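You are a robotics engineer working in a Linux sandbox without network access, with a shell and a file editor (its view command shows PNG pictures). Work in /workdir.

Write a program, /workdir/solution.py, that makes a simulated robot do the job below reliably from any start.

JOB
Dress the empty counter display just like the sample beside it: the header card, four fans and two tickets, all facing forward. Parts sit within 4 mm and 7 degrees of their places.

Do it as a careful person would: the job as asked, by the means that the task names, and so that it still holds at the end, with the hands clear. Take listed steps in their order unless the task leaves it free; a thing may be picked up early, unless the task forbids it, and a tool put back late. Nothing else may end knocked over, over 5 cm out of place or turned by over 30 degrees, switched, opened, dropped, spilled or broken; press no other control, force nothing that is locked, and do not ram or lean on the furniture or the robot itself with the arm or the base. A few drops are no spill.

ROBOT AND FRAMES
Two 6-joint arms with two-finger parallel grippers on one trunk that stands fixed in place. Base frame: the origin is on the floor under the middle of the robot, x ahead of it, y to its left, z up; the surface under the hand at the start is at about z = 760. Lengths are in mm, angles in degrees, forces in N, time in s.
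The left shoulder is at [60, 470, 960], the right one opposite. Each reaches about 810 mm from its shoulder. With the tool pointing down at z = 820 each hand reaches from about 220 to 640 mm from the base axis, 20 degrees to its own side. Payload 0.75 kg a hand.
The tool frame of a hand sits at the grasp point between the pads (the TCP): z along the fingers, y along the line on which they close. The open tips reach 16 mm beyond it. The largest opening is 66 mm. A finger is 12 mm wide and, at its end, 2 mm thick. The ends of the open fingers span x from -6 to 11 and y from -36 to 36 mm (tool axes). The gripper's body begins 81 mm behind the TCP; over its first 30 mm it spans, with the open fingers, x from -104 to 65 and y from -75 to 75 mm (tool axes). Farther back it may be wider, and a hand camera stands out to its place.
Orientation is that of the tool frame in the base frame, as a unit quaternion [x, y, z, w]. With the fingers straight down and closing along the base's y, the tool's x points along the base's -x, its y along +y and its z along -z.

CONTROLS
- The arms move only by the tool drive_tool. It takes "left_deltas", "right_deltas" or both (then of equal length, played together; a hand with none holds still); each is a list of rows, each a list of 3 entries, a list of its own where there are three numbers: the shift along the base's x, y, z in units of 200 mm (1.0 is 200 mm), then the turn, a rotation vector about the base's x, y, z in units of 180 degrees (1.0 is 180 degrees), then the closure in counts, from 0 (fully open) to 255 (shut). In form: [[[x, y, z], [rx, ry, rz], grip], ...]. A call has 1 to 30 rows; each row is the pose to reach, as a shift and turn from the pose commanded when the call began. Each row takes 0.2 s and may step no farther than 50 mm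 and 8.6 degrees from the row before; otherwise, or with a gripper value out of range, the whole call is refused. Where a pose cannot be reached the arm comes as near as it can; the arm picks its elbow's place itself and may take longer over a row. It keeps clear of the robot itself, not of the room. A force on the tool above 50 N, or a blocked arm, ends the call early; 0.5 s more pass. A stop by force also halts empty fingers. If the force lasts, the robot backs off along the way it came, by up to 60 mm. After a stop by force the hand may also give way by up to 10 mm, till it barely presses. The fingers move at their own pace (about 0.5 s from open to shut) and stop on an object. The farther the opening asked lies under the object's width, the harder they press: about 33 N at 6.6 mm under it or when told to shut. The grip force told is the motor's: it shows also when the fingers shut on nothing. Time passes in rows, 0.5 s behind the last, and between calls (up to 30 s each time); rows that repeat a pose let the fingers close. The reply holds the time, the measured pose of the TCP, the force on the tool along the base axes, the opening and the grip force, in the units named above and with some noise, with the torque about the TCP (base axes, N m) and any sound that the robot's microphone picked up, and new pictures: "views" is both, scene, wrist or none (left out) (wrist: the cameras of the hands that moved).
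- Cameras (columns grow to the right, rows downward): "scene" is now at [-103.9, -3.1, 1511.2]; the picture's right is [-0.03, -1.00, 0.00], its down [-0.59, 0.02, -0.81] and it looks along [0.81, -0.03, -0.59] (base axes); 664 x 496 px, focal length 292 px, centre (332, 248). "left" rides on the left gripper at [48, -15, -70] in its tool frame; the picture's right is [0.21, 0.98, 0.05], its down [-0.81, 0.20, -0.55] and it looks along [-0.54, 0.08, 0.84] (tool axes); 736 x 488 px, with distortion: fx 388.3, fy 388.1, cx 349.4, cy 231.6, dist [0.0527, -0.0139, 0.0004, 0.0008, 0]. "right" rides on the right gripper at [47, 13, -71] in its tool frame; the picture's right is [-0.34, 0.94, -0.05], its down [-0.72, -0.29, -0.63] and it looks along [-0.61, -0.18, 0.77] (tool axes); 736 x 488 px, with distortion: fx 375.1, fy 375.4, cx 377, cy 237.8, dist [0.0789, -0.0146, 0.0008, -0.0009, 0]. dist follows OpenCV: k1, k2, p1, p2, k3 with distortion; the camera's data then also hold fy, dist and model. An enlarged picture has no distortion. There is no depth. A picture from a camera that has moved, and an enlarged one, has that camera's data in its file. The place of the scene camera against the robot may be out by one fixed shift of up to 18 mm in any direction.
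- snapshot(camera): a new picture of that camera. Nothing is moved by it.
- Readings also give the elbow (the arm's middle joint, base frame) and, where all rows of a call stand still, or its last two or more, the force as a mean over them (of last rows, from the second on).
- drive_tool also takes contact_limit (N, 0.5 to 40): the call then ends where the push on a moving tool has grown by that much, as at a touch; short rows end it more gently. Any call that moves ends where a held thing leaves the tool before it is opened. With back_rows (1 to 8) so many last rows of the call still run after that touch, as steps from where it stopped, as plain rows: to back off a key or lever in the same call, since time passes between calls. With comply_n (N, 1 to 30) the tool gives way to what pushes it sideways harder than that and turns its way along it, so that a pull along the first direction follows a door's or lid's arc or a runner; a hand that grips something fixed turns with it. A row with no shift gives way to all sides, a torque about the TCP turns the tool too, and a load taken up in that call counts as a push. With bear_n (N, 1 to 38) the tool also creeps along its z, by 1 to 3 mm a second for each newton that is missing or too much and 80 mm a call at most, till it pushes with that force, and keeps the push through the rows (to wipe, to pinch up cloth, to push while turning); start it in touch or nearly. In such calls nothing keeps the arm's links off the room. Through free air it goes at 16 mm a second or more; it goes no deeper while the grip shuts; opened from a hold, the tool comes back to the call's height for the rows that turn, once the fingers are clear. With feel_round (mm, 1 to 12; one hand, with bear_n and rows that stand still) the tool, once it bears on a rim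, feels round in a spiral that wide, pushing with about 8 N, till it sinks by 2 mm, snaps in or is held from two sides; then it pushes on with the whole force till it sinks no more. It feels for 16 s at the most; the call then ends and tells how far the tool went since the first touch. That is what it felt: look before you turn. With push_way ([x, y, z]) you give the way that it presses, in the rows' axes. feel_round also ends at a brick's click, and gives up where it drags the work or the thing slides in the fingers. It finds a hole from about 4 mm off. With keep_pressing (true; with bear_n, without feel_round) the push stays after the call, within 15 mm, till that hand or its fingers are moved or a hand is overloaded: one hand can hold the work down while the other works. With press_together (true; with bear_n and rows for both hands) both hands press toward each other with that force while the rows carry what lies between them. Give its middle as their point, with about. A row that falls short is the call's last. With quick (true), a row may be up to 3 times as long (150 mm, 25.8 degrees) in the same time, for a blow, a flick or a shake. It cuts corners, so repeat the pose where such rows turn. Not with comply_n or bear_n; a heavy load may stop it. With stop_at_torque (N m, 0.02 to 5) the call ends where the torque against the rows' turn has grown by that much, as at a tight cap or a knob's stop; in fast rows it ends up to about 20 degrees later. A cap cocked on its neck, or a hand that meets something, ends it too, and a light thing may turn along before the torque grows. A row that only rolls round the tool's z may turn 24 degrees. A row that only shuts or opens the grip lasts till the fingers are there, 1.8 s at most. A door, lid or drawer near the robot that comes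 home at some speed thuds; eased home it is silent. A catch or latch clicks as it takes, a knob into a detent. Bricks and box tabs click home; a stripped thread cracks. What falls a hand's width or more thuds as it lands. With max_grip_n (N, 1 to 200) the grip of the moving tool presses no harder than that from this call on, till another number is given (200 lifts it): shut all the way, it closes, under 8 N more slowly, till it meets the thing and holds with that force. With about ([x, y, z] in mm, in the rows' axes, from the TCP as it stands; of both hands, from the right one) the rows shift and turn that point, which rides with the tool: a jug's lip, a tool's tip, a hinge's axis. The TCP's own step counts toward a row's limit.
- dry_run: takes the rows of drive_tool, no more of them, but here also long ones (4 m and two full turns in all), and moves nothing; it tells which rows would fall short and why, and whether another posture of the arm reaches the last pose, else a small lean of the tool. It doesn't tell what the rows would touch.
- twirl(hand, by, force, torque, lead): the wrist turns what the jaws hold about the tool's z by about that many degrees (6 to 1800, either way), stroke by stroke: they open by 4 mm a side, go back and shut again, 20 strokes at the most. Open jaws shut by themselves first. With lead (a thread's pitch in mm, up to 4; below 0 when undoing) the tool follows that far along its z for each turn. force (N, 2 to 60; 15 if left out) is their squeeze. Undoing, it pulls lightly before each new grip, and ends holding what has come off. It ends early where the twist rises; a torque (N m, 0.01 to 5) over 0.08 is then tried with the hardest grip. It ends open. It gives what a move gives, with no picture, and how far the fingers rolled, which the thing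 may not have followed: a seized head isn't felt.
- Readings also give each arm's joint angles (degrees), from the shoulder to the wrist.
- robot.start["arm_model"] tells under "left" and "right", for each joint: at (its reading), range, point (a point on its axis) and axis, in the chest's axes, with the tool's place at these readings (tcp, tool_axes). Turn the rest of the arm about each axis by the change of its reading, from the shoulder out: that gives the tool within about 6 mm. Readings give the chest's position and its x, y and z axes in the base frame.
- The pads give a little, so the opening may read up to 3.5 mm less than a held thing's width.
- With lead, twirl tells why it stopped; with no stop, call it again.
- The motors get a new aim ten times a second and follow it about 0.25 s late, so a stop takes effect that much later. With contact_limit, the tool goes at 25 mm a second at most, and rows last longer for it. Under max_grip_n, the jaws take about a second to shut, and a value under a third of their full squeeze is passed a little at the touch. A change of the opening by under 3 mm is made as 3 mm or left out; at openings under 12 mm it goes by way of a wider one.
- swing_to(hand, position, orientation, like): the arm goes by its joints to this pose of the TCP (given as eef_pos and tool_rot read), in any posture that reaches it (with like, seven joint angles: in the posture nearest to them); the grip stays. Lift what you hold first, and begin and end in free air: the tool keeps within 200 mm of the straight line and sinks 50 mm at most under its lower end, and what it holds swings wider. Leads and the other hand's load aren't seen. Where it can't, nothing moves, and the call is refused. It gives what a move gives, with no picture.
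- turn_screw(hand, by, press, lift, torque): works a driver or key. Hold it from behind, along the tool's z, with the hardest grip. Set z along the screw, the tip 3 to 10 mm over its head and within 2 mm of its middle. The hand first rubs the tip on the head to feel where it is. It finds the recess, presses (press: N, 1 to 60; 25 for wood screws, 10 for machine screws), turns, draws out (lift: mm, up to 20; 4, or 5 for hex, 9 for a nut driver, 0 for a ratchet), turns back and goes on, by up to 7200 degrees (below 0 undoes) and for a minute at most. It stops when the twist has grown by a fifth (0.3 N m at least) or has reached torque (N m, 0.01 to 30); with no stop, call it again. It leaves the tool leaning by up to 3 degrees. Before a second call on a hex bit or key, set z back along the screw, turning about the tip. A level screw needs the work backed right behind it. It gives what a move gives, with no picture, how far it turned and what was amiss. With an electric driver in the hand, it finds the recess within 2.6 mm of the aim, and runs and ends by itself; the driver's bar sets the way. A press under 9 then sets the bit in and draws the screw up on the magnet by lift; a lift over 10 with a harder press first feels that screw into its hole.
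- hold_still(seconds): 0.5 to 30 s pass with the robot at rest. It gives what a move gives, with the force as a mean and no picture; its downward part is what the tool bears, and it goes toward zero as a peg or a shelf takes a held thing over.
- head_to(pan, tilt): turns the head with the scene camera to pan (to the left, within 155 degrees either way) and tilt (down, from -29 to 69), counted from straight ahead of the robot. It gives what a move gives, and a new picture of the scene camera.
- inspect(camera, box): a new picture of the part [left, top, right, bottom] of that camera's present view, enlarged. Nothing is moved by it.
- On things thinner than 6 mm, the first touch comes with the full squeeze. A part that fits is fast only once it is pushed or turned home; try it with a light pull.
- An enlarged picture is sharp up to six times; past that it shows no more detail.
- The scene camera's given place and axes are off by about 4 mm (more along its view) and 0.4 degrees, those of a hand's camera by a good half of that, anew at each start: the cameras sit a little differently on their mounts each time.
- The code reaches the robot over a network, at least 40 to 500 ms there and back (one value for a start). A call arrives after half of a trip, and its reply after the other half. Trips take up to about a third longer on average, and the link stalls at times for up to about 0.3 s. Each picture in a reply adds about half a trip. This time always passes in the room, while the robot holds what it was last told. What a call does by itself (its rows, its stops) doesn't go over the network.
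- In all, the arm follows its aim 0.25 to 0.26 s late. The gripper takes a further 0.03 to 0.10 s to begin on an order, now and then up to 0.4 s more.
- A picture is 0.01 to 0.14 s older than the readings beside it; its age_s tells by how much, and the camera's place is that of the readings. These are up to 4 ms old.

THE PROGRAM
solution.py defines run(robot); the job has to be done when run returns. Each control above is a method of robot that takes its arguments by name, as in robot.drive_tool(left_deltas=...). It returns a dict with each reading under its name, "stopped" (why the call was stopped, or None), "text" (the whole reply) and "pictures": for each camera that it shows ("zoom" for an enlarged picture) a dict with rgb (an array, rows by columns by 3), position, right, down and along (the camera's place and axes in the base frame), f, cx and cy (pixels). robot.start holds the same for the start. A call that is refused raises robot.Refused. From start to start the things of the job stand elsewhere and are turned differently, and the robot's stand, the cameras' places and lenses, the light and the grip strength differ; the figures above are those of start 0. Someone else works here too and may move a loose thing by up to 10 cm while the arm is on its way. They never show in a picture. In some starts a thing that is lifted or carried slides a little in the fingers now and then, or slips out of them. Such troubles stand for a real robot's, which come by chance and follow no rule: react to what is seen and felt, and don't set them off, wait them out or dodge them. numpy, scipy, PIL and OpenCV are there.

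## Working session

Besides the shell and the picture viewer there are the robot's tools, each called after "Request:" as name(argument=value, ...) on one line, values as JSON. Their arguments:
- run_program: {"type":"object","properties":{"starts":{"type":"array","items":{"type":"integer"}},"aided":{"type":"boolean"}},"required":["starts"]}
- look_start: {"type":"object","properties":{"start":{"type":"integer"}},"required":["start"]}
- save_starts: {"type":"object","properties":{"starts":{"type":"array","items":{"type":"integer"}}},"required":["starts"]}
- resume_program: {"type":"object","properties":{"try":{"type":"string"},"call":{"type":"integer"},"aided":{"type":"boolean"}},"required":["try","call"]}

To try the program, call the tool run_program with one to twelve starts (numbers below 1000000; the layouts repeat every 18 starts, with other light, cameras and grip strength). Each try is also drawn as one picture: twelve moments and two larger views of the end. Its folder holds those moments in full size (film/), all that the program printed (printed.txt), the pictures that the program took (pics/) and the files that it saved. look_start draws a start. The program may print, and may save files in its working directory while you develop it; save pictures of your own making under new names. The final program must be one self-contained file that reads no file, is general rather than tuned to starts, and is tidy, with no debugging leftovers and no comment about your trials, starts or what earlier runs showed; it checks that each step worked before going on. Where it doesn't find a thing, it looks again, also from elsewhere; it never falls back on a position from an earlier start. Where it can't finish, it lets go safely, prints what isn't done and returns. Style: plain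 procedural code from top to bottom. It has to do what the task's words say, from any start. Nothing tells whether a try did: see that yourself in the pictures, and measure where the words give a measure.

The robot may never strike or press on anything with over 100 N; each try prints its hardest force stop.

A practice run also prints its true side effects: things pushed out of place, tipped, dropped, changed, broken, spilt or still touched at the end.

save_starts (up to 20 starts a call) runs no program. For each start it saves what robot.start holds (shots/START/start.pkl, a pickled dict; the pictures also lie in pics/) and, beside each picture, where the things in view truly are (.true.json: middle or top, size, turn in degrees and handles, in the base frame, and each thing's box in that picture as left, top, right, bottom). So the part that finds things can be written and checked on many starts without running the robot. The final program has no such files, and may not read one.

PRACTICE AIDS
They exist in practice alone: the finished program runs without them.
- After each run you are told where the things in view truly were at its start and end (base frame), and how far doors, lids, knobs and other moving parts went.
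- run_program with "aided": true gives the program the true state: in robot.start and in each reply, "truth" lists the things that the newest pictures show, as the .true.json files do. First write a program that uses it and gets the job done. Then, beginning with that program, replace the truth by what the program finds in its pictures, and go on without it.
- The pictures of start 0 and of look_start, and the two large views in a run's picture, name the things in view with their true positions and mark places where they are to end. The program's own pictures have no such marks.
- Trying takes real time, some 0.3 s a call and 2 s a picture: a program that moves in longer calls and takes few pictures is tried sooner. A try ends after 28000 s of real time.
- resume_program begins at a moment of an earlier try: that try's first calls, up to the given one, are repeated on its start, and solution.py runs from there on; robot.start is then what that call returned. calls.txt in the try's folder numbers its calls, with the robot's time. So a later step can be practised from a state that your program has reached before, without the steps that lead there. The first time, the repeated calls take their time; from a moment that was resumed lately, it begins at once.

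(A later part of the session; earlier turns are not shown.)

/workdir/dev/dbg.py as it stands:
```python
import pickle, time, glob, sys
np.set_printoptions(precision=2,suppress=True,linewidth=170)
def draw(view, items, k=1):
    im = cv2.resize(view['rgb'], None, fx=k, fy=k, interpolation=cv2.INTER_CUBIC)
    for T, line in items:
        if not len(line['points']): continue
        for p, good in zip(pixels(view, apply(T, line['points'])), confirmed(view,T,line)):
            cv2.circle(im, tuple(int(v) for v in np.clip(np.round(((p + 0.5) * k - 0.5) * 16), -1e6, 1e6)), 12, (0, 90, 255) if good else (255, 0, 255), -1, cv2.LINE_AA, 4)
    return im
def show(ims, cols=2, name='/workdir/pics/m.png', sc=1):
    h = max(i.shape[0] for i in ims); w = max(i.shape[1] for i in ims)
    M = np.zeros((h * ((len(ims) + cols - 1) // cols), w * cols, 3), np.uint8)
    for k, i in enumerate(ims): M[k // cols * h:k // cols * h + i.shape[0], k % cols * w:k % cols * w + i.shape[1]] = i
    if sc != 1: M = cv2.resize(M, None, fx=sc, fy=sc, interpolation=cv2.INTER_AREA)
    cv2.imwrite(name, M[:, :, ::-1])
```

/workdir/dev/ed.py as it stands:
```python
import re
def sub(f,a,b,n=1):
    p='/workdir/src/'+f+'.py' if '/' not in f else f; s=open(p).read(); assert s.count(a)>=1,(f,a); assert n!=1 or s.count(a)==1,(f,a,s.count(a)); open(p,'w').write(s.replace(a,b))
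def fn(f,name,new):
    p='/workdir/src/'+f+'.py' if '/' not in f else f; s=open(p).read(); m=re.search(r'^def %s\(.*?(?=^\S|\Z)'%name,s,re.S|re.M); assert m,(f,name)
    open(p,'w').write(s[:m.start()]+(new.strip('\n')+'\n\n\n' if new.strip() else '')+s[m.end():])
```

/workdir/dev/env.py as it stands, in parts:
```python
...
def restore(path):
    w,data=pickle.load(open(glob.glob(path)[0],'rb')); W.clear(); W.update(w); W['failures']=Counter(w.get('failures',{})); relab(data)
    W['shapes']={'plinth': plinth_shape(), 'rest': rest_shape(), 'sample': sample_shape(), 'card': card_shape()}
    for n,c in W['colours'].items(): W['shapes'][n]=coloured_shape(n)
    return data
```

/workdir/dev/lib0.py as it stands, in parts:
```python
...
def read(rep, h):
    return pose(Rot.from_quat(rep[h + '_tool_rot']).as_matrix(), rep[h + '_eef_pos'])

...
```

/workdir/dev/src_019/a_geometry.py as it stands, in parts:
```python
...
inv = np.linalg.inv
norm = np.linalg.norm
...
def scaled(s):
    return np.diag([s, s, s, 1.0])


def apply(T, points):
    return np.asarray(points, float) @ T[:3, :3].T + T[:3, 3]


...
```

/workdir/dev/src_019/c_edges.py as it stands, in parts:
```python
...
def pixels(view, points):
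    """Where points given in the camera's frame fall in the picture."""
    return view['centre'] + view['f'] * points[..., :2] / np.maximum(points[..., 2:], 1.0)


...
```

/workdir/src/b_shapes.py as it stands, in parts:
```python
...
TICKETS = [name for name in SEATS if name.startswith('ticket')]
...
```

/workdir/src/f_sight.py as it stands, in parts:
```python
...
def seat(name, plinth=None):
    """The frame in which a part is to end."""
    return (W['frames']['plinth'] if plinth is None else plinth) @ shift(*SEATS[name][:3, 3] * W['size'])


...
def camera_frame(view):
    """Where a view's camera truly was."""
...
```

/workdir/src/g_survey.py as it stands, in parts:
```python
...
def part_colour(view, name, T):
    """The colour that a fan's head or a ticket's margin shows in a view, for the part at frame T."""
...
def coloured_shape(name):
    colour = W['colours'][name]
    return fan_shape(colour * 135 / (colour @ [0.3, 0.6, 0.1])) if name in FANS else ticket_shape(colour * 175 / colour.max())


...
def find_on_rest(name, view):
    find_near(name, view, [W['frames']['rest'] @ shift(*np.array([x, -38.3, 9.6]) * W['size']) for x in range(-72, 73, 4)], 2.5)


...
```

```bash
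cd /workdir && dev/lg 022_start7 'track|viewpoint' | cut -c1-200 | head -60; cat runs/022_start7/printed.txt
```

```text
 122 #21 STOCK {}
 122 #21 access plinth [40. 1.93 1.51 1.07 1.35 4.53]
 122 #21 DRAG ('plinth', 'left') [6.79 -42.49 0.02 -0. 0. 18. ]
 157 #21 fit l/ph 0.86(2120) | ph 0.84
 157 #22 before [5.59 4.11 -8.53 -1.17 1.31 0.32]
 158 #22 fit l/ph 0.85(2194) | ph 0.77
 158 #23 before [0.63 1.39 1.3 -0.19 0.15 0.18]
 161 #23 at [-0.34 0.43 -0.5 0.08 0.06 0.11]
 162 #23 shut 49.4 49.8
 166 #23 drawn [-4.37 5.53 3.7 -0.71 -0.18 0.87]
 178 #23 near plinth 0.47
 178 #23 fit s/ph 0.97(1982) | ph 0.95
 178 #24 near rest 0.45
 178 #24 fit s/rt 0.81(525) s/cd 0.97(612) s/t2 1.00(50) | rt 0.77 cd 0.91 t2 1.00
 178 #25 near fan 1 0.61
 178 #25 fit s/f1 0.85(460) | f1 0.77
 178 #26 near fan 2 0.33
 178 #26 fit s/f2 0.87(463) | f2 0.77
 178 #27 near fan 3 0.31
 178 #27 fit s/f3 0.82(420) | f3 0.74
 178 #28 near fan 4 0.55
 178 #28 fit s/f4 0.84(462) | f4 0.71
 178 #29 STOCK {}
 178 #29 access plinth [7.04 1.51 1.09 0.89 1.65 1.82]
 178 #29 DRAG ('plinth', 'left') [5. -14.6 0.01 0. 0. 8.51]
 198 #29 fit l/ph 0.88(2002) | ph 0.86
 198 #30 before [4.32 3.21 -11.97 -0.77 0.94 0.43]
 201 #30 fit l/ph 0.87(2163) | ph 0.85
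 201 #31 before [1.27 0.12 0.18 -0.17 0.06 -0.02]
 203 #31 at [-0.57 -0.24 -1.04 0.29 0.14 0.12]
 204 #31 shut 49.4 49.8
 208 #31 drawn [-1.88 4.19 2.8 -0.76 -0.08 1.01]
 220 #31 near plinth 0.56
 220 #31 fit s/ph 0.98(2019) | ph 0.98
 220 #32 near rest 0.45
 220 #32 fit s/rt 0.82(525) s/cd 0.97(609) s/t2 1.00(50) | rt 0.77 cd 0.90 t2 1.00
 220 #33 near fan 1 0.61
 220 #33 fit s/f1 0.84(460) | f1 0.75
 220 #34 near fan 2 0.33
 220 #34 fit s/f2 0.87(463) | f2 0.77
 220 #35 near fan 3 0.32
 220 #35 fit s/f3 0.92(347) | f3 0.86
 220 #36 near fan 4 0.55
 220 #36 fit s/f4 0.85(462) | f4 0.70
 220 #37 STOCK {}
 220 #37 access plinth [0.51 1.44 1.06 0.98 2.2 1.62]
 220 #37 access rest [0.97]
 220 #37 PICK ticket 2 6.8 right 12,32/-40v 3.5
 235 #37 fit r/t2 1.00(45) r/rt 0.69(951) | t2 1.00 rt 0.68
 235 #38 before [6.79 15.42 -14.43 -0.09 0.19 0.35]
 237 #38 fit r/t2 0.94(49) r/rt 0.65(866) | t2 0.94 rt 0.64
 237 #39 before [-0.36 0.05 1.45 0.19 0.29 0.13]
 239 #39 at [-0.72 -0.14 0.32 -0.05 0.33 -0. ]
 240 #39 shut 1.5 1.9
 243 #39 fit r/t2 1.00(41) s/t2 1.00(64) | t2 1.00
 243 #40 hold right ticket 2 1.5 [-0.81 0.01 0.86 0.08 0.4 -0.58]
 243 #40 meeting 1.3 [361. -23. 889.] 43.0
 243 #40 PASS ticket 2 5.4 11,32/-40v -12,32/50v
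 245 #40 fit r/t2 0.97(62) s/t2 1.00(78) | t2 0.98
 245 #41 hold right ticket 2 1.5 [0.24 -0.13 -0.4 -0.35 -0.47 0.13]
The ticket 1 is not to be seen.
Not done: ticket 1.
```

```bash
cd /workdir && awk '/STOCK/{exit} 1' runs/022_start7/dbg.txt | cut -c11-220; ls runs/022_start7/pics | head -40
```

```text
  15 #0 find plinth 0.66 [624.38 153.03 760.  ] 0.989
  15 #0 find sample 0.4 [690.66 501.48 760.  ] 0.989
  15 #0 find fan 1 1.04 [433.76 318.57 779.44] 0.99
  15 #0 find fan 2 0.59 [499.45 570.58 779.53] 0.99
  15 #0 find fan 3 0.63 [537.49 379.72 779.55] 0.991
  15 #0 find fan 4 0.93 [418.26  19.53 779.33] 0.988
  15 #0 find card 0.53 [ 559.78 -163.73  769.33] 0.986
  15 #0 near rest 0.42
  15 #0 near ticket 1 0.18
  15 #0 near ticket 2 0.65
 122 #0 mount left [-0.33  1.5   3.55 -0.   -0.    0.  ] 0.8430769230769231
 122 #0 mount right [ 2.48 -0.43  1.9  -0.    0.   -0.  ] 0.968
 122 #0   fit  | ph 0.96 se 0.64 f2 0.80 f3 0.75
 122 #1   fit  | ph 0.80 se 0.27 f1 0.40 f2 0.48 f3 0.58
 122 #2   fit  | ph 0.68 se 0.73 f1 0.81 f2 0.87 f3 0.92 f4 0.81
 122 #3   fit l/se 0.79(1178) l/f2 0.92(187) l/f3 0.59(34) | se 0.59 f2 0.91 f3 0.50
 122 #4   fit  | ph 0.68 se 0.63 f1 0.80 f2 0.45 f3 0.88 f4 0.60 rt 0.66 t2 0.83
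 122 #5   fit  | ph 0.90 f4 0.76 cd 0.85 rt 0.56 t1 0.42 t2 0.95
 122 #6   fit  | ph 0.88 se 0.61 f1 0.80 f2 0.77 f3 0.94 cd 0.06 rt 0.44
 122 #7   fit  | ph 0.68 se 0.49 f1 0.77 f3 0.81 f4 0.27 cd 0.60 rt 0.79
 122 #8   fit  | ph 0.79 f1 0.50 f4 0.74 cd 0.62 rt 0.72 t1 0.34 t2 1.00
 122 #9   fit  | ph 0.77 f4 0.68 cd 0.65 rt 0.72 t1 0.38 t2 0.76
 122 #10   fit  | ph 0.81 se 0.66 f2 0.77 f3 0.82 f1 0.81 f4 0.79 rt 0.76 t2 0.97 cd 0.73 t1 0.38
 122 #11 near plinth 0.7
 122 #11   fit s/ph 0.97(2213) | ph 0.90
 122 #12 near rest 0.44
 122 #12   fit  | rt 0.72 cd 0.89 t1 0.33 t2 1.00
 122 #13 MISSING ['ticket 1']
 122 #13 near ticket 1 0.17
 122 #13   fit s/t1 0.38(56) | t1 0.35
 122 #14 near ticket 1 0.17
 122 #14 near ticket 1 0.18
 122 #14   fit s/t1 0.42(57) | t1 0.36
 122 #15 near ticket 1 0.18
 122 #15   fit s/t1 0.48(48) | t1 0.27
 122 #16 near ticket 1 0.18
 122 #16 near ticket 1 0.18
 122 #16   fit s/t1 0.25(69) | t1 0.15
 122 #17 near fan 1 0.61
 122 #17   fit s/f1 0.84(458) | f1 0.75
 122 #18 near fan 2 0.35
 122 #18   fit s/f2 0.88(463) | f2 0.76
 122 #19 near fan 3 0.39
 122 #19   fit s/f3 0.85(430) | f3 0.76
 122 #20 near fan 4 0.55
 122 #20   fit s/f4 0.86(461) | f4 0.72
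000_left.json
000_left.png
000_right.json
000_right.png
000_scene.json
000_scene.png
009_scene.json
009_scene.png
010_zoom.json
010_zoom.png
011_zoom.json
011_zoom.png
012_zoom.json
012_zoom.png
013_zoom.json
013_zoom.png
015_zoom.json
015_zoom.png
017_zoom.json
017_zoom.png
018_zoom.json
018_zoom.png
020_zoom.json
020_zoom.png
021_zoom.json
021_zoom.png
023_zoom.json
023_zoom.png
024_zoom.json
024_zoom.png
027_left.json
027_left.png
031_left.json
031_left.png
034_left.json
034_left.png
036_left.json
036_left.png
041_left.json
041_left.png
```

```bash
cd /workdir && cat dev/mont.py; python3 dev/mont.py 2 1.2 runs/022_start7/fit012_0.jpg runs/022_start7/pics/015_zoom.png runs/022_start7/fit013_0.jpg runs/022_start7/fit005_0.jpg
```

```text
import sys
from PIL import Image, ImageDraw
def mont(out, files, cols=2, sc=1.0):
    ims=[Image.open(f).convert('RGB') for f in files]
    w=int(max(i.width for i in ims)*sc); h=int(max(i.height for i in ims)*sc)
    M=Image.new('RGB',(w*cols,h*((len(ims)+cols-1)//cols)))
    for k,(i,f) in enumerate(zip(ims,files)):
        i=i.resize((int(i.width*sc),int(i.height*sc)),Image.LANCZOS)
        ImageDraw.Draw(i).text((3,3),f.split('/')[-1],fill=(255,255,0))
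        M.paste(i,(w*(k%cols),h*(k//cols)))
    M.save(out)
if __name__=='__main__':
    mont('/workdir/pics/m.png',sys.argv[3:],int(sys.argv[1]),float(sys.argv[2]))
```

View /workdir/pics/m.png

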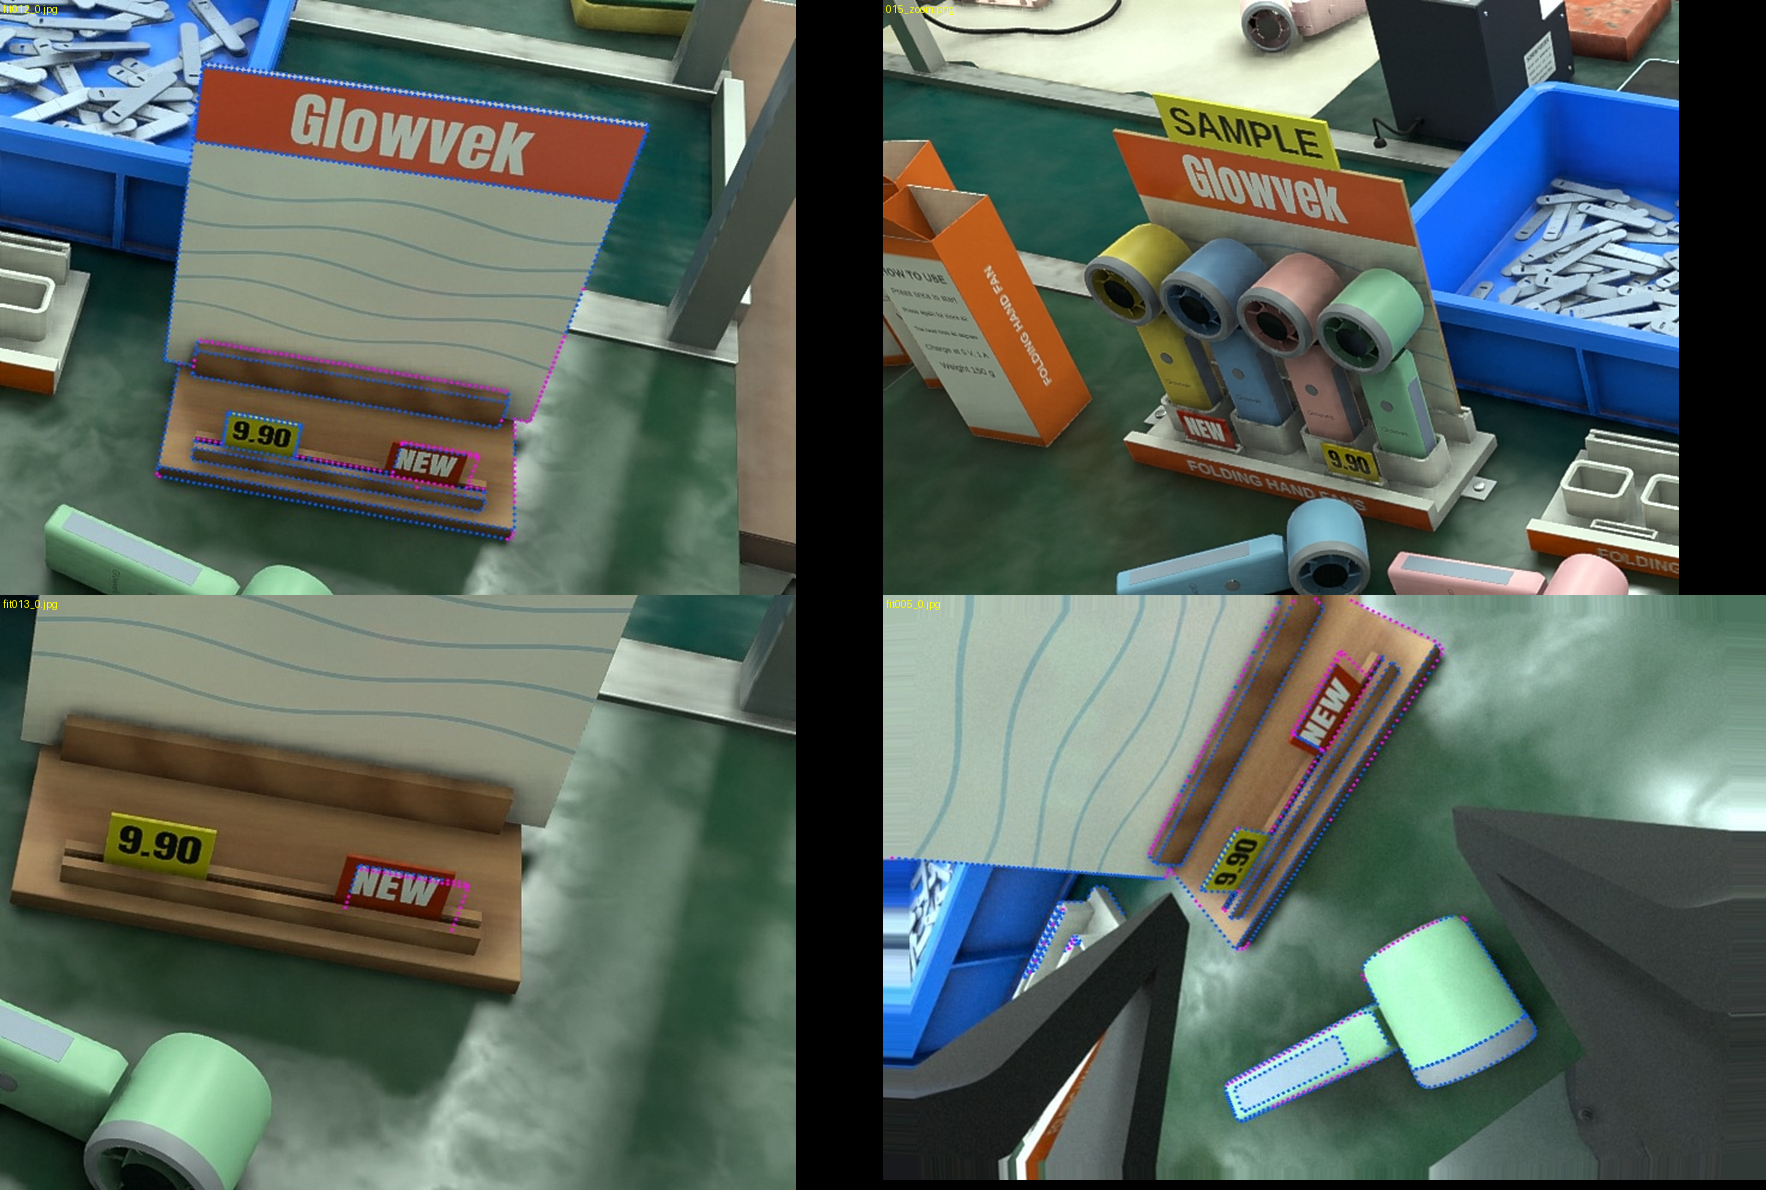

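```bash
cd /workdir && export OMP_NUM_THREADS=1 OPENBLAS_NUM_THREADS=1; cat dev/env.py; cat dev/t14.py; cat > /tmp/a.py <<'E'
import pickle,glob,numpy as np
for d in sorted(glob.glob('runs/0[12][0-9]_start*')):
    f=sorted(glob.glob(d+'/k*_stock.pkl'))
    if not f: continue
    W,_=pickle.load(open(f[0],'rb'))
    print(d,{k:v.round() for k,v in W['colours'].items() if 'tick' in k})
E
python3 /tmp/a.py
```

```text
import glob,json
for f in sorted(glob.glob('/workdir/src/*.py'))+['/workdir/dev/z_debug.py','/workdir/dev/dbg.py']: exec(compile(open(f).read(),f,'exec'))
DBG['save']=False
class _W(dict):
    def __missing__(s,k):
        if k=='failures': return Counter()
        raise KeyError(k)
W=_W()
def loadpic(path):
    d=json.load(open(path[:-4]+'.json')); d['rgb']=cv2.imread(path)[:,:,::-1]; return d
def relab(o):
    if isinstance(o,dict):
        if 'rgb' in o and 'centre' in o: o['lab']=cv2.GaussianBlur(to_lab(o['rgb']),(0,0),0.7)
    elif isinstance(o,list):
        for v in o: relab(v)
def restore(path):
    w,data=pickle.load(open(glob.glob(path)[0],'rb')); W.clear(); W.update(w); W['failures']=Counter(w.get('failures',{})); relab(data)
    W['shapes']={'plinth': plinth_shape(), 'rest': rest_shape(), 'sample': sample_shape(), 'card': card_shape()}
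    for n,c in W['colours'].items(): W['shapes'][n]=coloured_shape(n)
    return data
exec(open('env.py').read())
LY=pickle.load(open('lay.pkl','rb'))
class Fake:
    def __init__(s,L):
        s.start=L[0]; s.head=[r for r in L if r['tag']=='head'][0]; s.tiles=[r['pictures']['zoom'] for r in L if r['tag']=='tile']
    def head_to(s,**k): return s.head
    def inspect(s,camera,box):
        p=s.head['pictures']['scene']; k=664/(box[2]-box[0]); o=dict(p,f=p['f']*k,cx=(p['cx']-box[0])*k,cy=(p['cy']-box[1])*k); im=np.zeros((496,664,3),np.uint8)
        for t in [p]+s.tiles:
            a=o['f']/t['f']; cv2.warpAffine(np.ascontiguousarray(t['rgb']),np.array([[a,0,o['cx']-.5-a*(t['cx']-.5)],[0,a,o['cy']-.5-a*(t['cy']-.5)]]),(664,496),im,cv2.INTER_CUBIC,cv2.BORDER_TRANSPARENT)
        o['rgb']=im; return {'pictures':{'zoom':o}}
def log(*a): DBG['log'].append('%s:%.2f'%(a[1][0]+a[1][-1],a[2]))
for s in map(int,sys.argv[1:]):
    R=Fake(pickle.load(open(glob.glob(f'../runs/01[01]_start{s}/log.pkl')[0],'rb'))); wake(R); note(R.head); turn_head(5,48); DBG['log']=[]
    try: survey()
    except Setback as e: print(e)
    tr=LY[s]['frames']; d={n:W['frames'][n][:2,3]-tr[n][:2,3] for n in W['frames']}; m=np.median(list(d.values()),0)
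    print(s,' '.join(DBG['log']),'maxerr',round(max(norm(v-m) for v in d.values())),round(max(apart(W['frames'][n],tr[n])[1] for n in d)),flush=True)
runs/018_start1 {'ticket 1': array([112.,  41.,  36.]), 'ticket 2': array([151., 123.,  30.])}
runs/018_start2 {'ticket 1': array([151.,  82.,  84.]), 'ticket 2': array([174., 138.,  34.])}
runs/018_start3 {'ticket 1': array([93., 40., 32.]), 'ticket 2': array([124., 110.,  42.])}
runs/018_start6 {'ticket 1': array([104.,  55.,  46.]), 'ticket 2': array([137., 118.,  25.])}
runs/019_start0 {'ticket 1': array([129.,  56.,  58.]), 'ticket 2': array([153., 116.,  39.])}
runs/019_start1 {'ticket 1': array([108.,  39.,  34.]), 'ticket 2': array([153., 124.,  34.])}
runs/019_start2 {'ticket 1': array([150.,  83.,  85.]), 'ticket 2': array([172., 138.,  33.])}
runs/019_start3 {'ticket 1': array([93., 40., 32.]), 'ticket 2': array([125., 109.,  44.])}
runs/019_start4 {'ticket 1': array([121.,  66.,  68.]), 'ticket 2': array([164., 132.,  56.])}
runs/019_start6 {'ticket 1': array([106.,  54.,  46.]), 'ticket 2': array([139., 120.,  26.])}
runs/022_start0 {'ticket 1': array([128.,  55.,  57.]), 'ticket 2': array([154., 116.,  38.])}
runs/022_start11 {'ticket 1': array([85., 48., 40.]), 'ticket 2': array([117., 103.,  28.])}
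runs/022_start14 {'ticket 1': array([113.,  60.,  50.]), 'ticket 2': array([137., 117.,  27.])}
runs/022_start4 {'ticket 1': array([121.,  66.,  70.]), 'ticket 2': array([166., 134.,  56.])}
runs/022_start7 {'ticket 1': array([96., 70., 60.]), 'ticket 2': array([110., 105.,  28.])}
runs/022_start9 {'ticket 1': array([101.,  36.,  29.]), 'ticket 2': array([142., 128.,  32.])}
```

```bash
cd /workdir/dev && export OMP_NUM_THREADS=1 OPENBLAS_NUM_THREADS=1; cat > t40.py <<'E'
exec(open('env.py').read())
# ticket colours from calibration pickles
for f in sorted(glob.glob('../runs/0[12][0-9]_start*/k000_cal.pkl')):
    views,sv=restore(f)
    sample=sv[1]; rest=sv[-1]; out=[]
    for qq in (50,75,88):
        def colour_at(view,T,points):
            u, v = np.clip(np.round(pixels(view, apply(T, points))), 0, view['size'] - 1).astype(int).T
            strength = norm(view['lab'][v, u, 1:], axis=1)
            return np.median(view['rgb'][v, u][strength >= np.percentile(strength,qq)], axis=0)
        for n in TICKETS[:1]:
            W['colours'][n]=part_colour(sample,n,seat(n,W['frames']['sample'])); W['shapes'][n]=coloured_shape(n)
            L=[]
            def log(*a): L.append(a[2])
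            find_on_rest(n,rest); out.append((W['colours'][n].round().astype(int).tolist(),round(float(L[-1]),2)))
    print(f[8:19],out,part_colour(rest,n,W['frames'][n]))
E
python3 t40.py
```

```text
013_start5/ [([92, 48, 50], 0.25), ([92, 34, 39], 0.32), ([92, 20, 24], 0.44)] [122.  13.   0.]
013_start9/ [([104, 38, 32], 0.5), ([102, 22, 16], 0.5), ([104, 20, 12], 0.5)] [86.5 20.   4. ]
016_start1/ [([110, 40, 35], 0.53), ([109, 34, 28], 0.55), ([112, 18, 11], 0.56)] [100.5  16.5   1. ]
016_start3/ [([92, 38, 32], 0.51), ([92, 32, 22], 0.56), ([96, 22, 7], 0.58)] [113.  21.   1.]
018_start1/ [([112, 41, 36], 0.52), ([112, 38, 34], 0.52), ([116, 26, 20], 0.55)] [100.  17.   0.]
018_start2/ [([151, 82, 84], 0.37), ([148, 48, 53], 0.48), ([148, 40, 44], 0.5)] [115.   23.5  10. ]
018_start3/ [([93, 40, 32], 0.51), ([93, 36, 26], 0.53), ([99, 26, 14], 0.56)] [113.   20.5   0.5]
018_start6/ [([104, 55, 46], 0.52), ([104, 40, 34], 0.57), ([104, 26, 19], 0.56)] [112.5  12.   10. ]
019_start0/ [([129, 56, 58], 0.43), ([126, 42, 43], 0.45), ([125, 34, 33], 0.46)] [111.   20.5  12.5]
019_start1/ [([108, 39, 34], 0.48), ([107, 34, 28], 0.49), ([114, 24, 18], 0.5)] [100.5  18.    2. ]
019_start2/ [([150, 83, 85], 0.36), ([148, 48, 53], 0.47), ([148, 41, 44], 0.5)] [115.5  23.5  10. ]
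019_start3/ [([93, 40, 32], 0.56), ([93, 32, 23], 0.59), ([97, 26, 14], 0.61)] [112.  21.   0.]
019_start4/ [([121, 66, 68], 0.4), ([118, 47, 52], 0.48), ([117, 39, 42], 0.52)] [113.5  23.5  25.5]
019_start6/ [([106, 54, 46], 0.52), ([106, 40, 33], 0.57), ([106, 26, 18], 0.56)] [111.5  12.    9. ]
022_start0/ [([128, 55, 57], 0.47), ([124, 44, 46], 0.48), ([124, 32, 32], 0.5)] [111.5  20.   11.5]
022_start11 [([85, 48, 40], 0.42), ([83, 39, 30], 0.5), ([84, 26, 15], 0.49)] [94.  7. 10.]
022_start14 [([113, 60, 50], 0.38), ([111, 42, 30], 0.47), ([110, 24, 11], 0.47)] [123.   20.5  18.5]
022_start4/ [([121, 66, 70], 0.39), ([118, 48, 52], 0.49), ([117, 36, 40], 0.52)] [114.   23.5  26. ]
022_start7/ [([96, 70, 60], 0.18), ([88, 44, 33], 0.51), ([86, 31, 20], 0.53)] [87. 21.  0.]
022_start9/ [([101, 36, 29], 0.52), ([101, 20, 12], 0.52), ([103, 18, 10], 0.52)] [86.  20.   4.5]
```

```bash
cd /workdir && python3 - <<'E'
exec(open('/workdir/dev/ed.py').read())
fn('c_edges','colour_at','''
def colour_at(view, T, points, skipped):
    """The colour of the picture at points of a shape, leaving out the palest share of them."""
    u, v = np.clip(np.round(pixels(view, apply(T, points))), 0, view['size'] - 1).astype(int).T
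    strength = norm(view['lab'][v, u, 1:], axis=1)
    return np.median(view['rgb'][v, u][strength >= np.quantile(strength, skipped)], axis=0)
''')
fn('g_survey','part_colour','''
def part_colour(view, name, T):
    """The colour that a fan's head or a ticket's margin shows in a view, for the part at frame T."""
    ahead = inv(camera_frame(view)) @ T @ scaled(W['size'])
    if name in TICKETS:
        return colour_at(view, ahead, [(x, -1, z) for x in range(-19, 20, 2) for z in range(20, 40, 2)], 0.88)
    x, _, z = inv(ahead)[:3, 3] - [0, 0, 145]
    angles = np.arctan2(z, x) + np.linspace(-0.6, 0.6, 7)
    return colour_at(view, ahead, [(28 * np.cos(a), y, 145 + 28 * np.sin(a)) for a in angles for y in range(-10, 19, 4)], 0.5)
''')
E
tail -5 src/c_edges.py | cat -A | tail -4; dev/lg 022_start9 'track|viewpoint|near' | cut -c1-260 | tail -75
```

```text
    strength = norm(view['lab'][v, u, 1:], axis=1)$
    return np.median(view['rgb'][v, u][strength >= np.quantile(strength, skipped)], axis=0)$
$
$
 701 #106 fit s/f4 0.85(415) | f4 0.84
 701 #107 STOCK {'cd': ((0.8), (0.2)), 't1': ((0.7), (0.1)), 't2': ((0.4), (2.1))}
 701 #107 access plinth [1.09 1.43 0.22 0.16]
 701 #107 access rest []
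 701 #107 PICK fan 2 7.1 right A80/-30^ 0
 715 #107 fit r/f2 0.76(313) | f2 0.74
 715 #108 before [-0.33 13.68 -13.25 -0.97 0.4 0.37]
 718 #108 fit r/f2 0.74(298) | f2 0.73
 718 #109 before [-0.91 -0.8 0.84 0.15 -0.12 -0.27]
 723 #109 at [0.06 -0.96 -1. -0.01 0.12 0.31]
 725 #109 shut 25.2 25.7
 727 #109 fit r/f2 0.48(215) s/f2 0.64(345) | f2 0.49
 727 #110 hold right fan 2 25.2 [-0.01 0.5 0.77 0.42 0.26 -0.04]
 727 #110 meeting 1.6 [473. -49. 962.] 32.0
 727 #110 PASS fan 2 6.7 A81/-30^ B60/20^
 733 #110 fit r/f2 0.69(191) s/f2 0.76(170) | f2 0.70
 733 #111 hold right fan 2 25.2 [0.21 0.71 0.29 -1.96 -0.22 1.66]
 743 #111 fit l/f2 0.72(147) | f2 0.60
 743 #112 before [-2.98 -6.47 -17.41 1.03 -0.07 -0.02]
 748 #112 fit l/f2 0.89(152) | f2 0.66
 748 #113 before [-0.62 -1.96 -0.45 0.19 -0.02 -0.04]
 752 #113 at [-0.47 -0. 0.35 0.25 -0.1 -0.18]
 754 #113 shut 42.5 42.6
 756 #113 STOP None ["right hand out of reach, approached as far as the arm can: row 1 (row 1: the arm can't take that pose from this posture; short by 0.0 mm and 4.0 degrees)"]
 756 #113 SETBACK the right arm fell short
 773 #113 fit | ph 0.86 cd 0.98 t1 0.88 t2 1.00
 773 #114 fit s/rt 0.65(881) | rt 0.64
 773 #115 fit s/f1 0.94(409) | f1 0.90
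 773 #116 fit s/f3 0.85(419) | f3 0.77
 773 #117 fit s/f4 0.86(415) | f4 0.84
 773 #118 STOCK {'cd': ((0.8), (0.3)), 't1': ((0.7), (0.2)), 't2': ((0.4), (2.1))}
 773 #118 meeting 2.4 [476. -44. 1021.] 29.0
 773 #118 PASS fan 2 3.6 B60/20^ B100/-20v
 783 #118 fit l/f2 0.83(241) s/f2 0.90(307) | f2 0.75
 783 #119 hold left fan 2 42.5 [0.39 -0.27 0.04 1.33 0.12 0.74]
 797 #119 fit r/f2 0.53(243) | f2 0.50
 797 #120 before [-28.77 12.48 -17.82 2.79 1.15 -1.38]
 804 #120 fit r/f2 0.51(269) | f2 0.47
 804 #121 before [-24.84 4.29 -8.9 4. -0.91 -2.37]
 809 #121 fit r/f2 0.62(415) | f2 0.59
 809 #122 before [14.41 9.4 22.18 -1.93 0.8 -0.11]
 820 #122 at [1.54 -0.34 1.42 -0.14 0.42 0.03]
 822 #122 shut 43.0 42.6
 831 #122 fit r/f2 0.50(407) s/f2 0.90(291) | f2 0.49
 831 #123 hold right fan 2 43.0 [3.06 0.1 -1.8 0.6 2.13 0.34]
 851 #123 fit r/f2 0.62(420) l/ph 0.65(785) l/f2 0.72(154) s/ph 0.61(754) s/f2 0.49(41) | f2 0.46 ph 0.60
 851 #124 watch [44.29 -32.19 42.22 -5.13 -9.23 -2. ] [0.54 0.46 -0.5 -0.59 -0.21 -0.5 ]
 862 #124 fit r/f2 0.67(473) l/ph 0.64(737) l/f2 0.65(194) s/ph 0.52(886) s/f2 0.67(45) | f2 0.50 ph 0.55
 862 #125 watch [23.22 -32.48 34.18 -13.85 -7.58 0.17] [5.98 0.04 -2.68 -1.1 9.76 -1.04]
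 869 #125 line [20.62 -8.67 34.33 -3.16 -6.62 -0.39]
 877 #125 in [17.43 -3.67 33.38 -1.32 -6.75 -0.04]
 877 #125 fit r/f2 0.67(476) l/ph 0.69(623) l/f2 0.60(192) s/ph 0.59(719) s/f2 0.59(68) | f2 0.50 ph 0.59
 877 #126 watch [18.39 -6.8 32.7 -1.6 -6.7 0.79] [0.17 0.08 -0.13 -0.27 0.31 -0.02]
 882 #126 fit r/f2 0.69(477) l/ph 0.70(653) l/f2 0.60(190) s/ph 0.55(742) s/f2 0.72(39) | f2 0.51 ph 0.58
 882 #127 watch [37.67 -15.28 34.61 -5.57 -13.82 0.6 ] [0.05 0.06 0. -0.15 -0.01 0.01]
 893 #127 fit r/f2 0.64(474) l/ph 0.69(622) l/f2 0.63(197) s/ph 0.56(719) s/f2 0.43(68) | f2 0.47 ph 0.57
 893 #128 watch [21.53 -6.91 32.24 -2.72 -7.58 0.45] [0.14 -0.01 -0.04 -0.12 0.63 -0.45]
 899 #128 line [17.44 -3.51 29.81 -1.4 -7.1 0.66]
 906 #128 in [10.54 -1.07 28.73 0.4 -6.64 1.36]
 906 #128 fit r/f2 0.63(475) l/ph 0.72(569) l/f2 0.64(191) s/ph 0.58(754) s/f2 0.62(73) | f2 0.50 ph 0.59
 906 #129 watch [10.26 -1.23 29.04 0.37 -6.5 1.55] [-0.07 0.05 0. -0.12 0.04 -0. ]
 910 #129 fit r/f2 0.62(474) l/ph 0.68(571) l/f2 0.67(205) s/ph 0.57(766) s/f2 0.46(41) | f2 0.50 ph 0.56
 910 #130 watch [23.56 -2.88 31.1 -1.3 -12.71 2.6 ] [0.04 0.04 0. -0.09 -0.03 -0.05]
 920 #130 fit r/f2 0.63(475) l/ph 0.70(605) l/f2 0.68(196) s/ph 0.54(751) s/f2 0.60(73) | f2 0.51 ph 0.56
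 920 #131 watch [8.52 -2.5 32.57 -0.72 -4.85 0.56] [-0.08 -0.02 0.01 0.09 0.05 0.05]
 926 #131 line [6.76 -0.96 30.57 -0.49 -3.89 0.87]
 933 #131 in [3.6 1.71 34.18 0.95 -2.12 0.85]
 933 #131 fit r/f2 0.61(475) l/ph 0.69(635) l/f2 0.64(201) s/ph 0.56(726) s/f2 0.72(65) | f2 0.50 ph 0.56
 933 #132 watch [3.45 1.62 33.82 0.99 -2.11 0.85] [0.09 0.06 -0.03 -0.11 0.01 -0.01]
 938 #132 fit r/f2 0.61(474) l/ph 0.70(601) l/f2 0.63(200) s/ph 0.57(743) s/f2 0.66(73) | f2 0.50 ph 0.57
 938 #133 watch [10.96 0.13 32.28 0.15 -6.15 1.6 ] [-0.01 0.01 0.01 -0.01 0. 0. ]
 946 #133 STOP stopped in row 3 (right hand): the arm was blocked; the commanded pose is now the measured one []
 946 #133 SETBACK stopped in row 3 (right hand): the arm was blocked; the commanded pose is now the measured one
 952 #133 STOP stopped in row 5 (right hand): the force on the tool passed its limit at 50 N (the readings are from after the stop); the commanded pose is now the measured one []
 955 #133 STOP stopped in row 6 (right hand): the force on the tool passed its limit at 50 N (the readings are from after the stop); the commanded pose is now the measured one []
```

```bash
cd /workdir/dev && export OMP_NUM_THREADS=1 OPENBLAS_NUM_THREADS=1; ls ../runs/022_start9/*.pkl | xargs -n1 basename | tr '\n' ' '; cat > /tmp/b.py <<'E'
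exec(open('env.py').read())
restore('../runs/022_start9/k113_setback.pkl')
print(np.degrees(W['aim']['right']),np.degrees(W['q']['right']),W['reading']['right_joint angles'],np.degrees(W['lead']['right']))
print(W['reading']['text'])
E
python3 /tmp/b.py; grep -n ' 7[345][0-9]\.' ../runs/022_start9/calls.txt | cut -c1-200 | tail -20; cat ../runs/023_start9/printed.txt | cut -c1-300 | head -40
```

```text
k000_cal.pkl k017_stock.pkl k025_stock.pkl k032_watch.pkl k033_watch.pkl k034_watch.pkl k041_stock.pkl k044_watch.pkl k045_watch.pkl k046_watch.pkl k053_stock.pkl k061_stock.pkl k062_setback.pkl k068_stock.pkl k070_setback.pkl k076_stock.pkl k077_setback.pkl k083_stock.pkl k098_watch.pkl k099_watch.pkl k100_watch.pkl k107_stock.pkl k113_setback.pkl k118_stock.pkl k123_watch.pkl k124_watch.pkl k125_watch.pkl k126_watch.pkl k127_watch.pkl k128_watch.pkl k129_watch.pkl k130_watch.pkl k131_watch.pkl k132_watch.pkl k133_setback.pkl [  44.21   28.33   73.73    5.49   53.1  -138.59] [  44.21   28.33   73.73    5.49   53.1  -138.59] [44.2, 28.4, 0.0, 73.7, 5.4, 53.2, -138.6] [[-0.15 -3.46 -0.82  0.06 -0.3  -0.36]
 [ 0.01 -1.1  -0.22  0.26  0.04 -0.2 ]]
clock: 755.5
left_eef_pos: [460.2, -21.6, 932.3]
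left_tool_rot: [0.716, -0.176, 0.373, 0.564]
left_ft_force: [-4.3, 3.3, -0.2]
left_mean force: [-4.89, 4.19, 0.69]
left_wrist_torque: [-0.14, 0.11, -0.08]
left_grip_width: 42.5
left_gripper_force: 32.8
left_joint angles: [42.4, 38.8, 0.0, 95.0, 139.6, 45.9, 70.7]
left_elbow: [233.0, 311.9, 1156.9]
right_eef_pos: [459.5, -60.0, 952.6]
right_tool_rot: [0.976, 0.004, 0.128, -0.178]
right_ft_force: [-4.3, -3.3, -2.0]
right_mean force: [-3.05, -2.68, -2.19]
right_wrist_torque: [0.12, -0.21, -0.03]
right_grip_width: 36.2
right_gripper_force: 0.1
right_joint angles: [44.2, 28.4, 0.0, 73.7, 5.4, 53.2, -138.6]
right_elbow: [199.9, -334.0, 1196.0]
right hand out of reach, approached as far as the arm can: row 1 (row 1: the arm can't take that pose from this posture; short by 0.0 mm and 4.0 degrees)
right joints allow a turn about the tool's z of: [310.0, -30.0]
chest position: [0.3, 0.2, 960.0]
chest axes: [[1.0, 0.0, -0.0001], [0.0, 1.0, 0.0], [0.0001, 0.0, 1.0]]
head pan, tilt: [5.0, 48.0]
351:351 733.0 s drive_tool
352:352 733.3 s snapshot
353:353 733.9 s inspect
354:354 735.9 s drive_tool
355:355 742.7 s drive_tool
356:356 743.0 s snapshot
357:357 745.0 s drive_tool
358:358 746.5 s drive_tool
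359:359 748.0 s drive_tool
360:360 748.4 s snapshot
361:361 750.6 s drive_tool
362:362 752.1 s drive_tool
363:363 753.5 s drive_tool
364:364 755.5 s drive_tool
365:365 757.7 s drive_tool
a ['short by 676.0 mm and 0.0 degree', 'short by 835.0 mm and 0.0 degree'] [571.0, -466.5, 1052.6] [ 573. -465. 1061.]
['right hand out of reach, approached as far as the arm can: row 4 (row 4: joint 6 at its end (1 is at the shoulder); short by 1.0 mm and 7.0 degrees)'] [0.7, 11.5, 0.0, 81.0, -0.3, 59.4, 175.0]
b ['short by 676.0 mm and 0.0 degree', 'short by 835.0 mm and 0.0 degree'] [571.9, -465.4, 1053.1] [ 573. -465. 1061.]
c ['short by 678.0 mm and 0.0 degree', 'short by 834.0 mm and 0.0 degree'] [571.8, -465.8, 1053.2] [ 573. -465. 1061.]
26.2
d ['short by 676.0 mm and 0.0 degree', 'short by 834.0 mm and 0.0 degree'] [571.8, -465.8, 1053.2] [ 573. -465. 1061.]
28.3
right hand would fall short: row 1 (row 1: the arm is stretched; short by 676.0 mm and 0.0 degrees; no clear posture reaches the last pose from here)
[0.0, 14.0, 0.0, 30.1, 0.0]
```

```bash
cd /workdir && dev/lg 022_start11 'near' | cut -c1-230 | tail -42; cat runs/022_start11/printed.txt
```

```text
 568 #87 before [-0.85 0.81 -0.82 -0.26 0.01 -0.08]
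 572 #87 at [-0.31 0.11 -0.14 -0.02 -0.06 0.26]
 573 #87 shut 37.4 37.7
 584 #87 track [-0.63 1.27 0.63] 63 2
 584 #87 fit r/f3 0.65(458) s/f3 0.66(165) | f3 0.64
 584 #88 hold right fan 3 37.4 [0.36 0.7 0.02 -0.75 0.18 -0.29]
 590 #88 viewpoint 3.0 [0.82 0.2 -0.54] 296.0 -51.0
 597 #88 track [1.53 -3.07 0. ] 43 0
 597 #88 fit r/f3 0.58(382) l/ph 0.83(1006) l/f3 0.76(246) s/ph 0.83(670) | f3 0.43 ph 0.79
 597 #89 watch [2.01 -24.03 58.78 -0.2 0.43 -1.46] [-0.09 -0.05 -0.07 0.57 -0.62 0.71]
 602 #89 track [0. 0. 0.] 68 0
 602 #89 fit r/f3 0.52(382) l/ph 0.78(956) l/f3 0.74(221) s/ph 0.84(701) s/f3 0.55(11) | f3 0.42 ph 0.77
 602 #90 watch [-0.63 -0.8 33.24 -0.25 0.14 0.07] [0.07 0.03 -0.03 -0.03 0.11 0.04]
 605 #90 line [-0.15 0.94 30.49 0.17 -0.07 0.2 ]
 612 #90 in [-0.37 -0.05 13.18 0.04 0.01 -0.27]
 612 #90 track [0. 0.63 2.53] 64 0
 612 #90 fit r/ph 0.45(141) r/f3 0.44(390) l/ph 0.79(956) l/f3 0.70(234) s/ph 0.82(701) | ph 0.75 f3 0.36
 612 #91 watch [0.06 -0.25 12.91 -0.15 0.1 -0.48] [-0.18 -0.06 0.15 0.15 0.04 0.14]
 612 #91 SETBACK the fan 3 is not where it was
 631 #91 fit | ph 0.88 cd 0.99 t1 1.00 t2 1.00
 631 #92 fit s/rt 0.75(879) | rt 0.72
 631 #93 fit s/f1 0.78(494) | f1 0.66
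 631 #94 fit s/f2 0.90(417) | f2 0.84
 631 #95 fit s/f4 0.84(449) | f4 0.65
 631 #96 STOCK {'cd': ((1.4), (1.3)), 't1': ((0.7), (0.4)), 't2': ((1.4), (0.6))}
 645 #96 viewpoint 3.0 [0.82 0.2 -0.54] 296.0 -51.0
 652 #96 track [4.6 -1.53 -1.53] 45 4
 652 #96 fit r/f3 0.33(444) l/ph 0.75(1046) l/f3 0.76(225) s/ph 0.83(662) | f3 0.19 ph 0.78
 652 #97 watch [4.57 -27.3 58.87 -3.99 -1.31 -0.29] [-1.29 0.15 3.31 0.33 3.28 -0.28]
 652 #97 SETBACK the fan 3 is not where it was
 671 #97 fit | ph 0.89 cd 0.99 t1 1.00 t2 1.00
 671 #98 fit s/rt 0.76(879) | rt 0.76
 671 #99 fit s/f1 0.76(494) | f1 0.65
 671 #100 fit s/f2 0.91(417) | f2 0.85
 671 #101 fit s/f4 0.84(449) | f4 0.64
 671 #102 STOCK {'cd': ((1.6), (1.3)), 't1': ((0.6), (0.2)), 't2': ((1.4), (0.5))}
 685 #102 viewpoint 3.0 [0.82 0.2 -0.54] 296.0 -51.0
 692 #102 track [7.67 -3.07 -7.67] 40 8
 692 #102 fit r/f3 0.29(415) l/ph 0.75(1026) l/f3 0.70(232) s/ph 0.84(620) s/f3 0.50(18) | f3 0.18 ph 0.78
 692 #103 watch [3.47 -28.5 52.21 -6.26 -0.94 0.19] [-1.84 0.05 5.54 -0.07 5.02 -0.01]
 692 #103 SETBACK the fan 3 is not where it was
 706 #103 STOP stopped in row 12 (right hand): the held thing left the tool; the commanded pose is now the measured one []
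Setback: the card does not go into its seat.
Setback: the fan 3 is not where it was.
Setback: the fan 3 is not where it was.
Setback: the fan 3 is not where it was.
Stopped: stopped in row 12 (right hand): the held thing left the tool; the commanded pose is now the measured one.
Not done: fan 1, fan 2, fan 3, fan 4.
```

```bash
cd /workdir && dev/lg 022_start11 'near|fit|track' | grep -E 'PICK|PASS' ; R=runs/022_start11; python3 dev/mont.py 3 0.85 $R/fit087_0.jpg $R/fit090_0.jpg $R/fit090_1.jpg $R/fit090_2.jpg $R/fit096_0.jpg $R/fit102_0.jpg
```

```text
 127 #17 PICK card 1.1 right 98,212/-90^ 0
 352 #53 PICK ticket 1 5.5 right 12,32/-60v 0
 374 #56 PASS ticket 1 5.0 12,33/-60v -12,32/40^
 452 #69 PICK ticket 2 2.0 right 0,32/-50v 0
 524 #81 PICK fan 3 3.2 left A80/30v 0
 549 #84 PASS fan 3 2.9 A79/29v B100/-20v
```

View /workdir/pics/m.png

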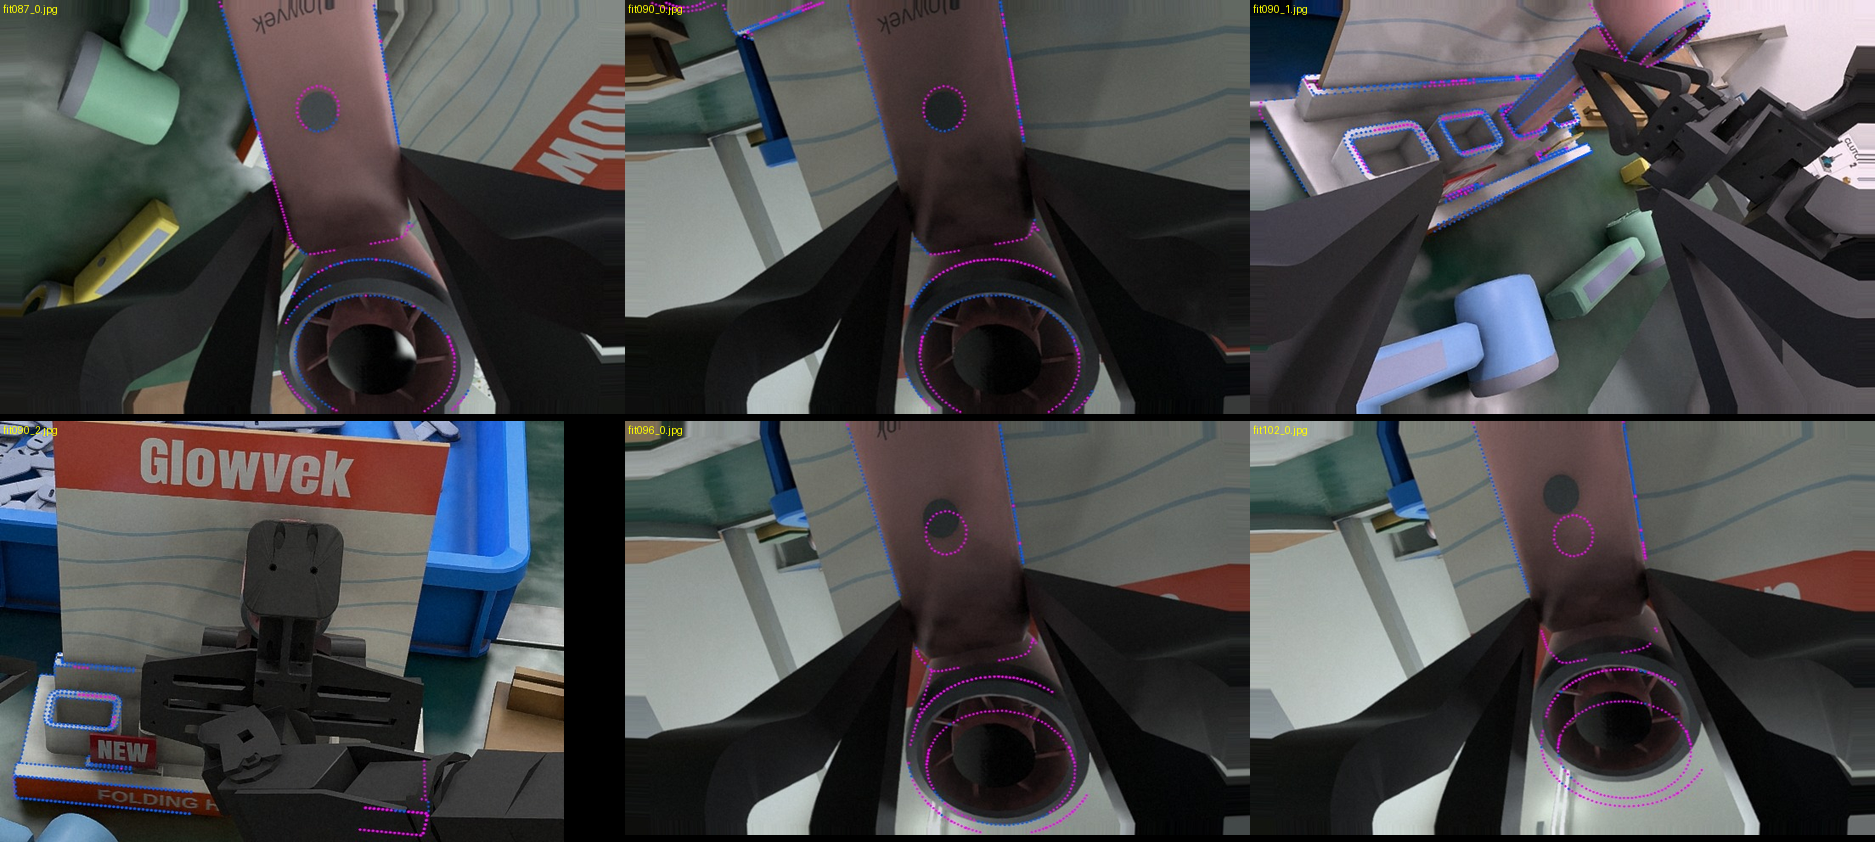

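```bash
cd /workdir && python3 dev/mont.py 3 0.85 runs/022_start4/fit092_0.jpg runs/022_start9/fit061_0.jpg runs/022_start9/fit076_0.jpg runs/022_start14/fit077_0.jpg runs/022_start14/fit099_0.jpg runs/022_start14/fit034_0.jpg; for s in 4 9 14; do dev/lg 022_start$s 'near|track' | grep -B6 SETBACK | cut -c1-150 | grep -E 'PICK|PASS|DRAG|SETB|before'; done
```

```text
 643 #90 PASS card 6.6 -97,100/75^ -98,212/60v
 660 #92 before [-0.69 -37.11 -16.66 0.14 0.72 0.46]
 663 #93 SETBACK the card is not where it was
 444 #61 PICK card 6.4 right 98,180/-90v 0
 462 #62 SETBACK the card is not where it was
 470 #68 PICK card 6.5 right 98,100/-75v 0
 487 #69 before [9.04 -9.89 -18.37 -0.55 0.16 3.49]
 491 #70 SETBACK the card is not where it was
 498 #76 PICK card 6.6 right 98,212/-90v 0
 514 #77 SETBACK the card is not where it was
 743 #112 before [-2.98 -6.47 -17.41 1.03 -0.07 -0.02]
 748 #113 before [-0.62 -1.96 -0.45 0.19 -0.02 -0.04]
 756 #113 SETBACK the right arm fell short
 946 #133 SETBACK stopped in row 3 (right hand): the arm was blocked; the commanded pose is now the measured one
 225 #33 DRAG ('plinth', 'left') [8.45 -5.57 0. -0.01 0. 0.38]
 243 #34 before [-2.81 8.52 -16.67 -1.09 1.28 0.49]
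 246 #35 SETBACK the plinth is not where it was
 460 #77 PICK card 6.5 right 98,212/-90v 0
 474 #78 SETBACK the card is not where it was
 593 #99 PICK card 6.9 right 98,212/-90v 0
 604 #100 SETBACK the card is not where it was
 847 #140 PASS fan 1 8.0 A60/50v B60/-30^
 857 #142 SETBACK the fan 1 is not where it was
```

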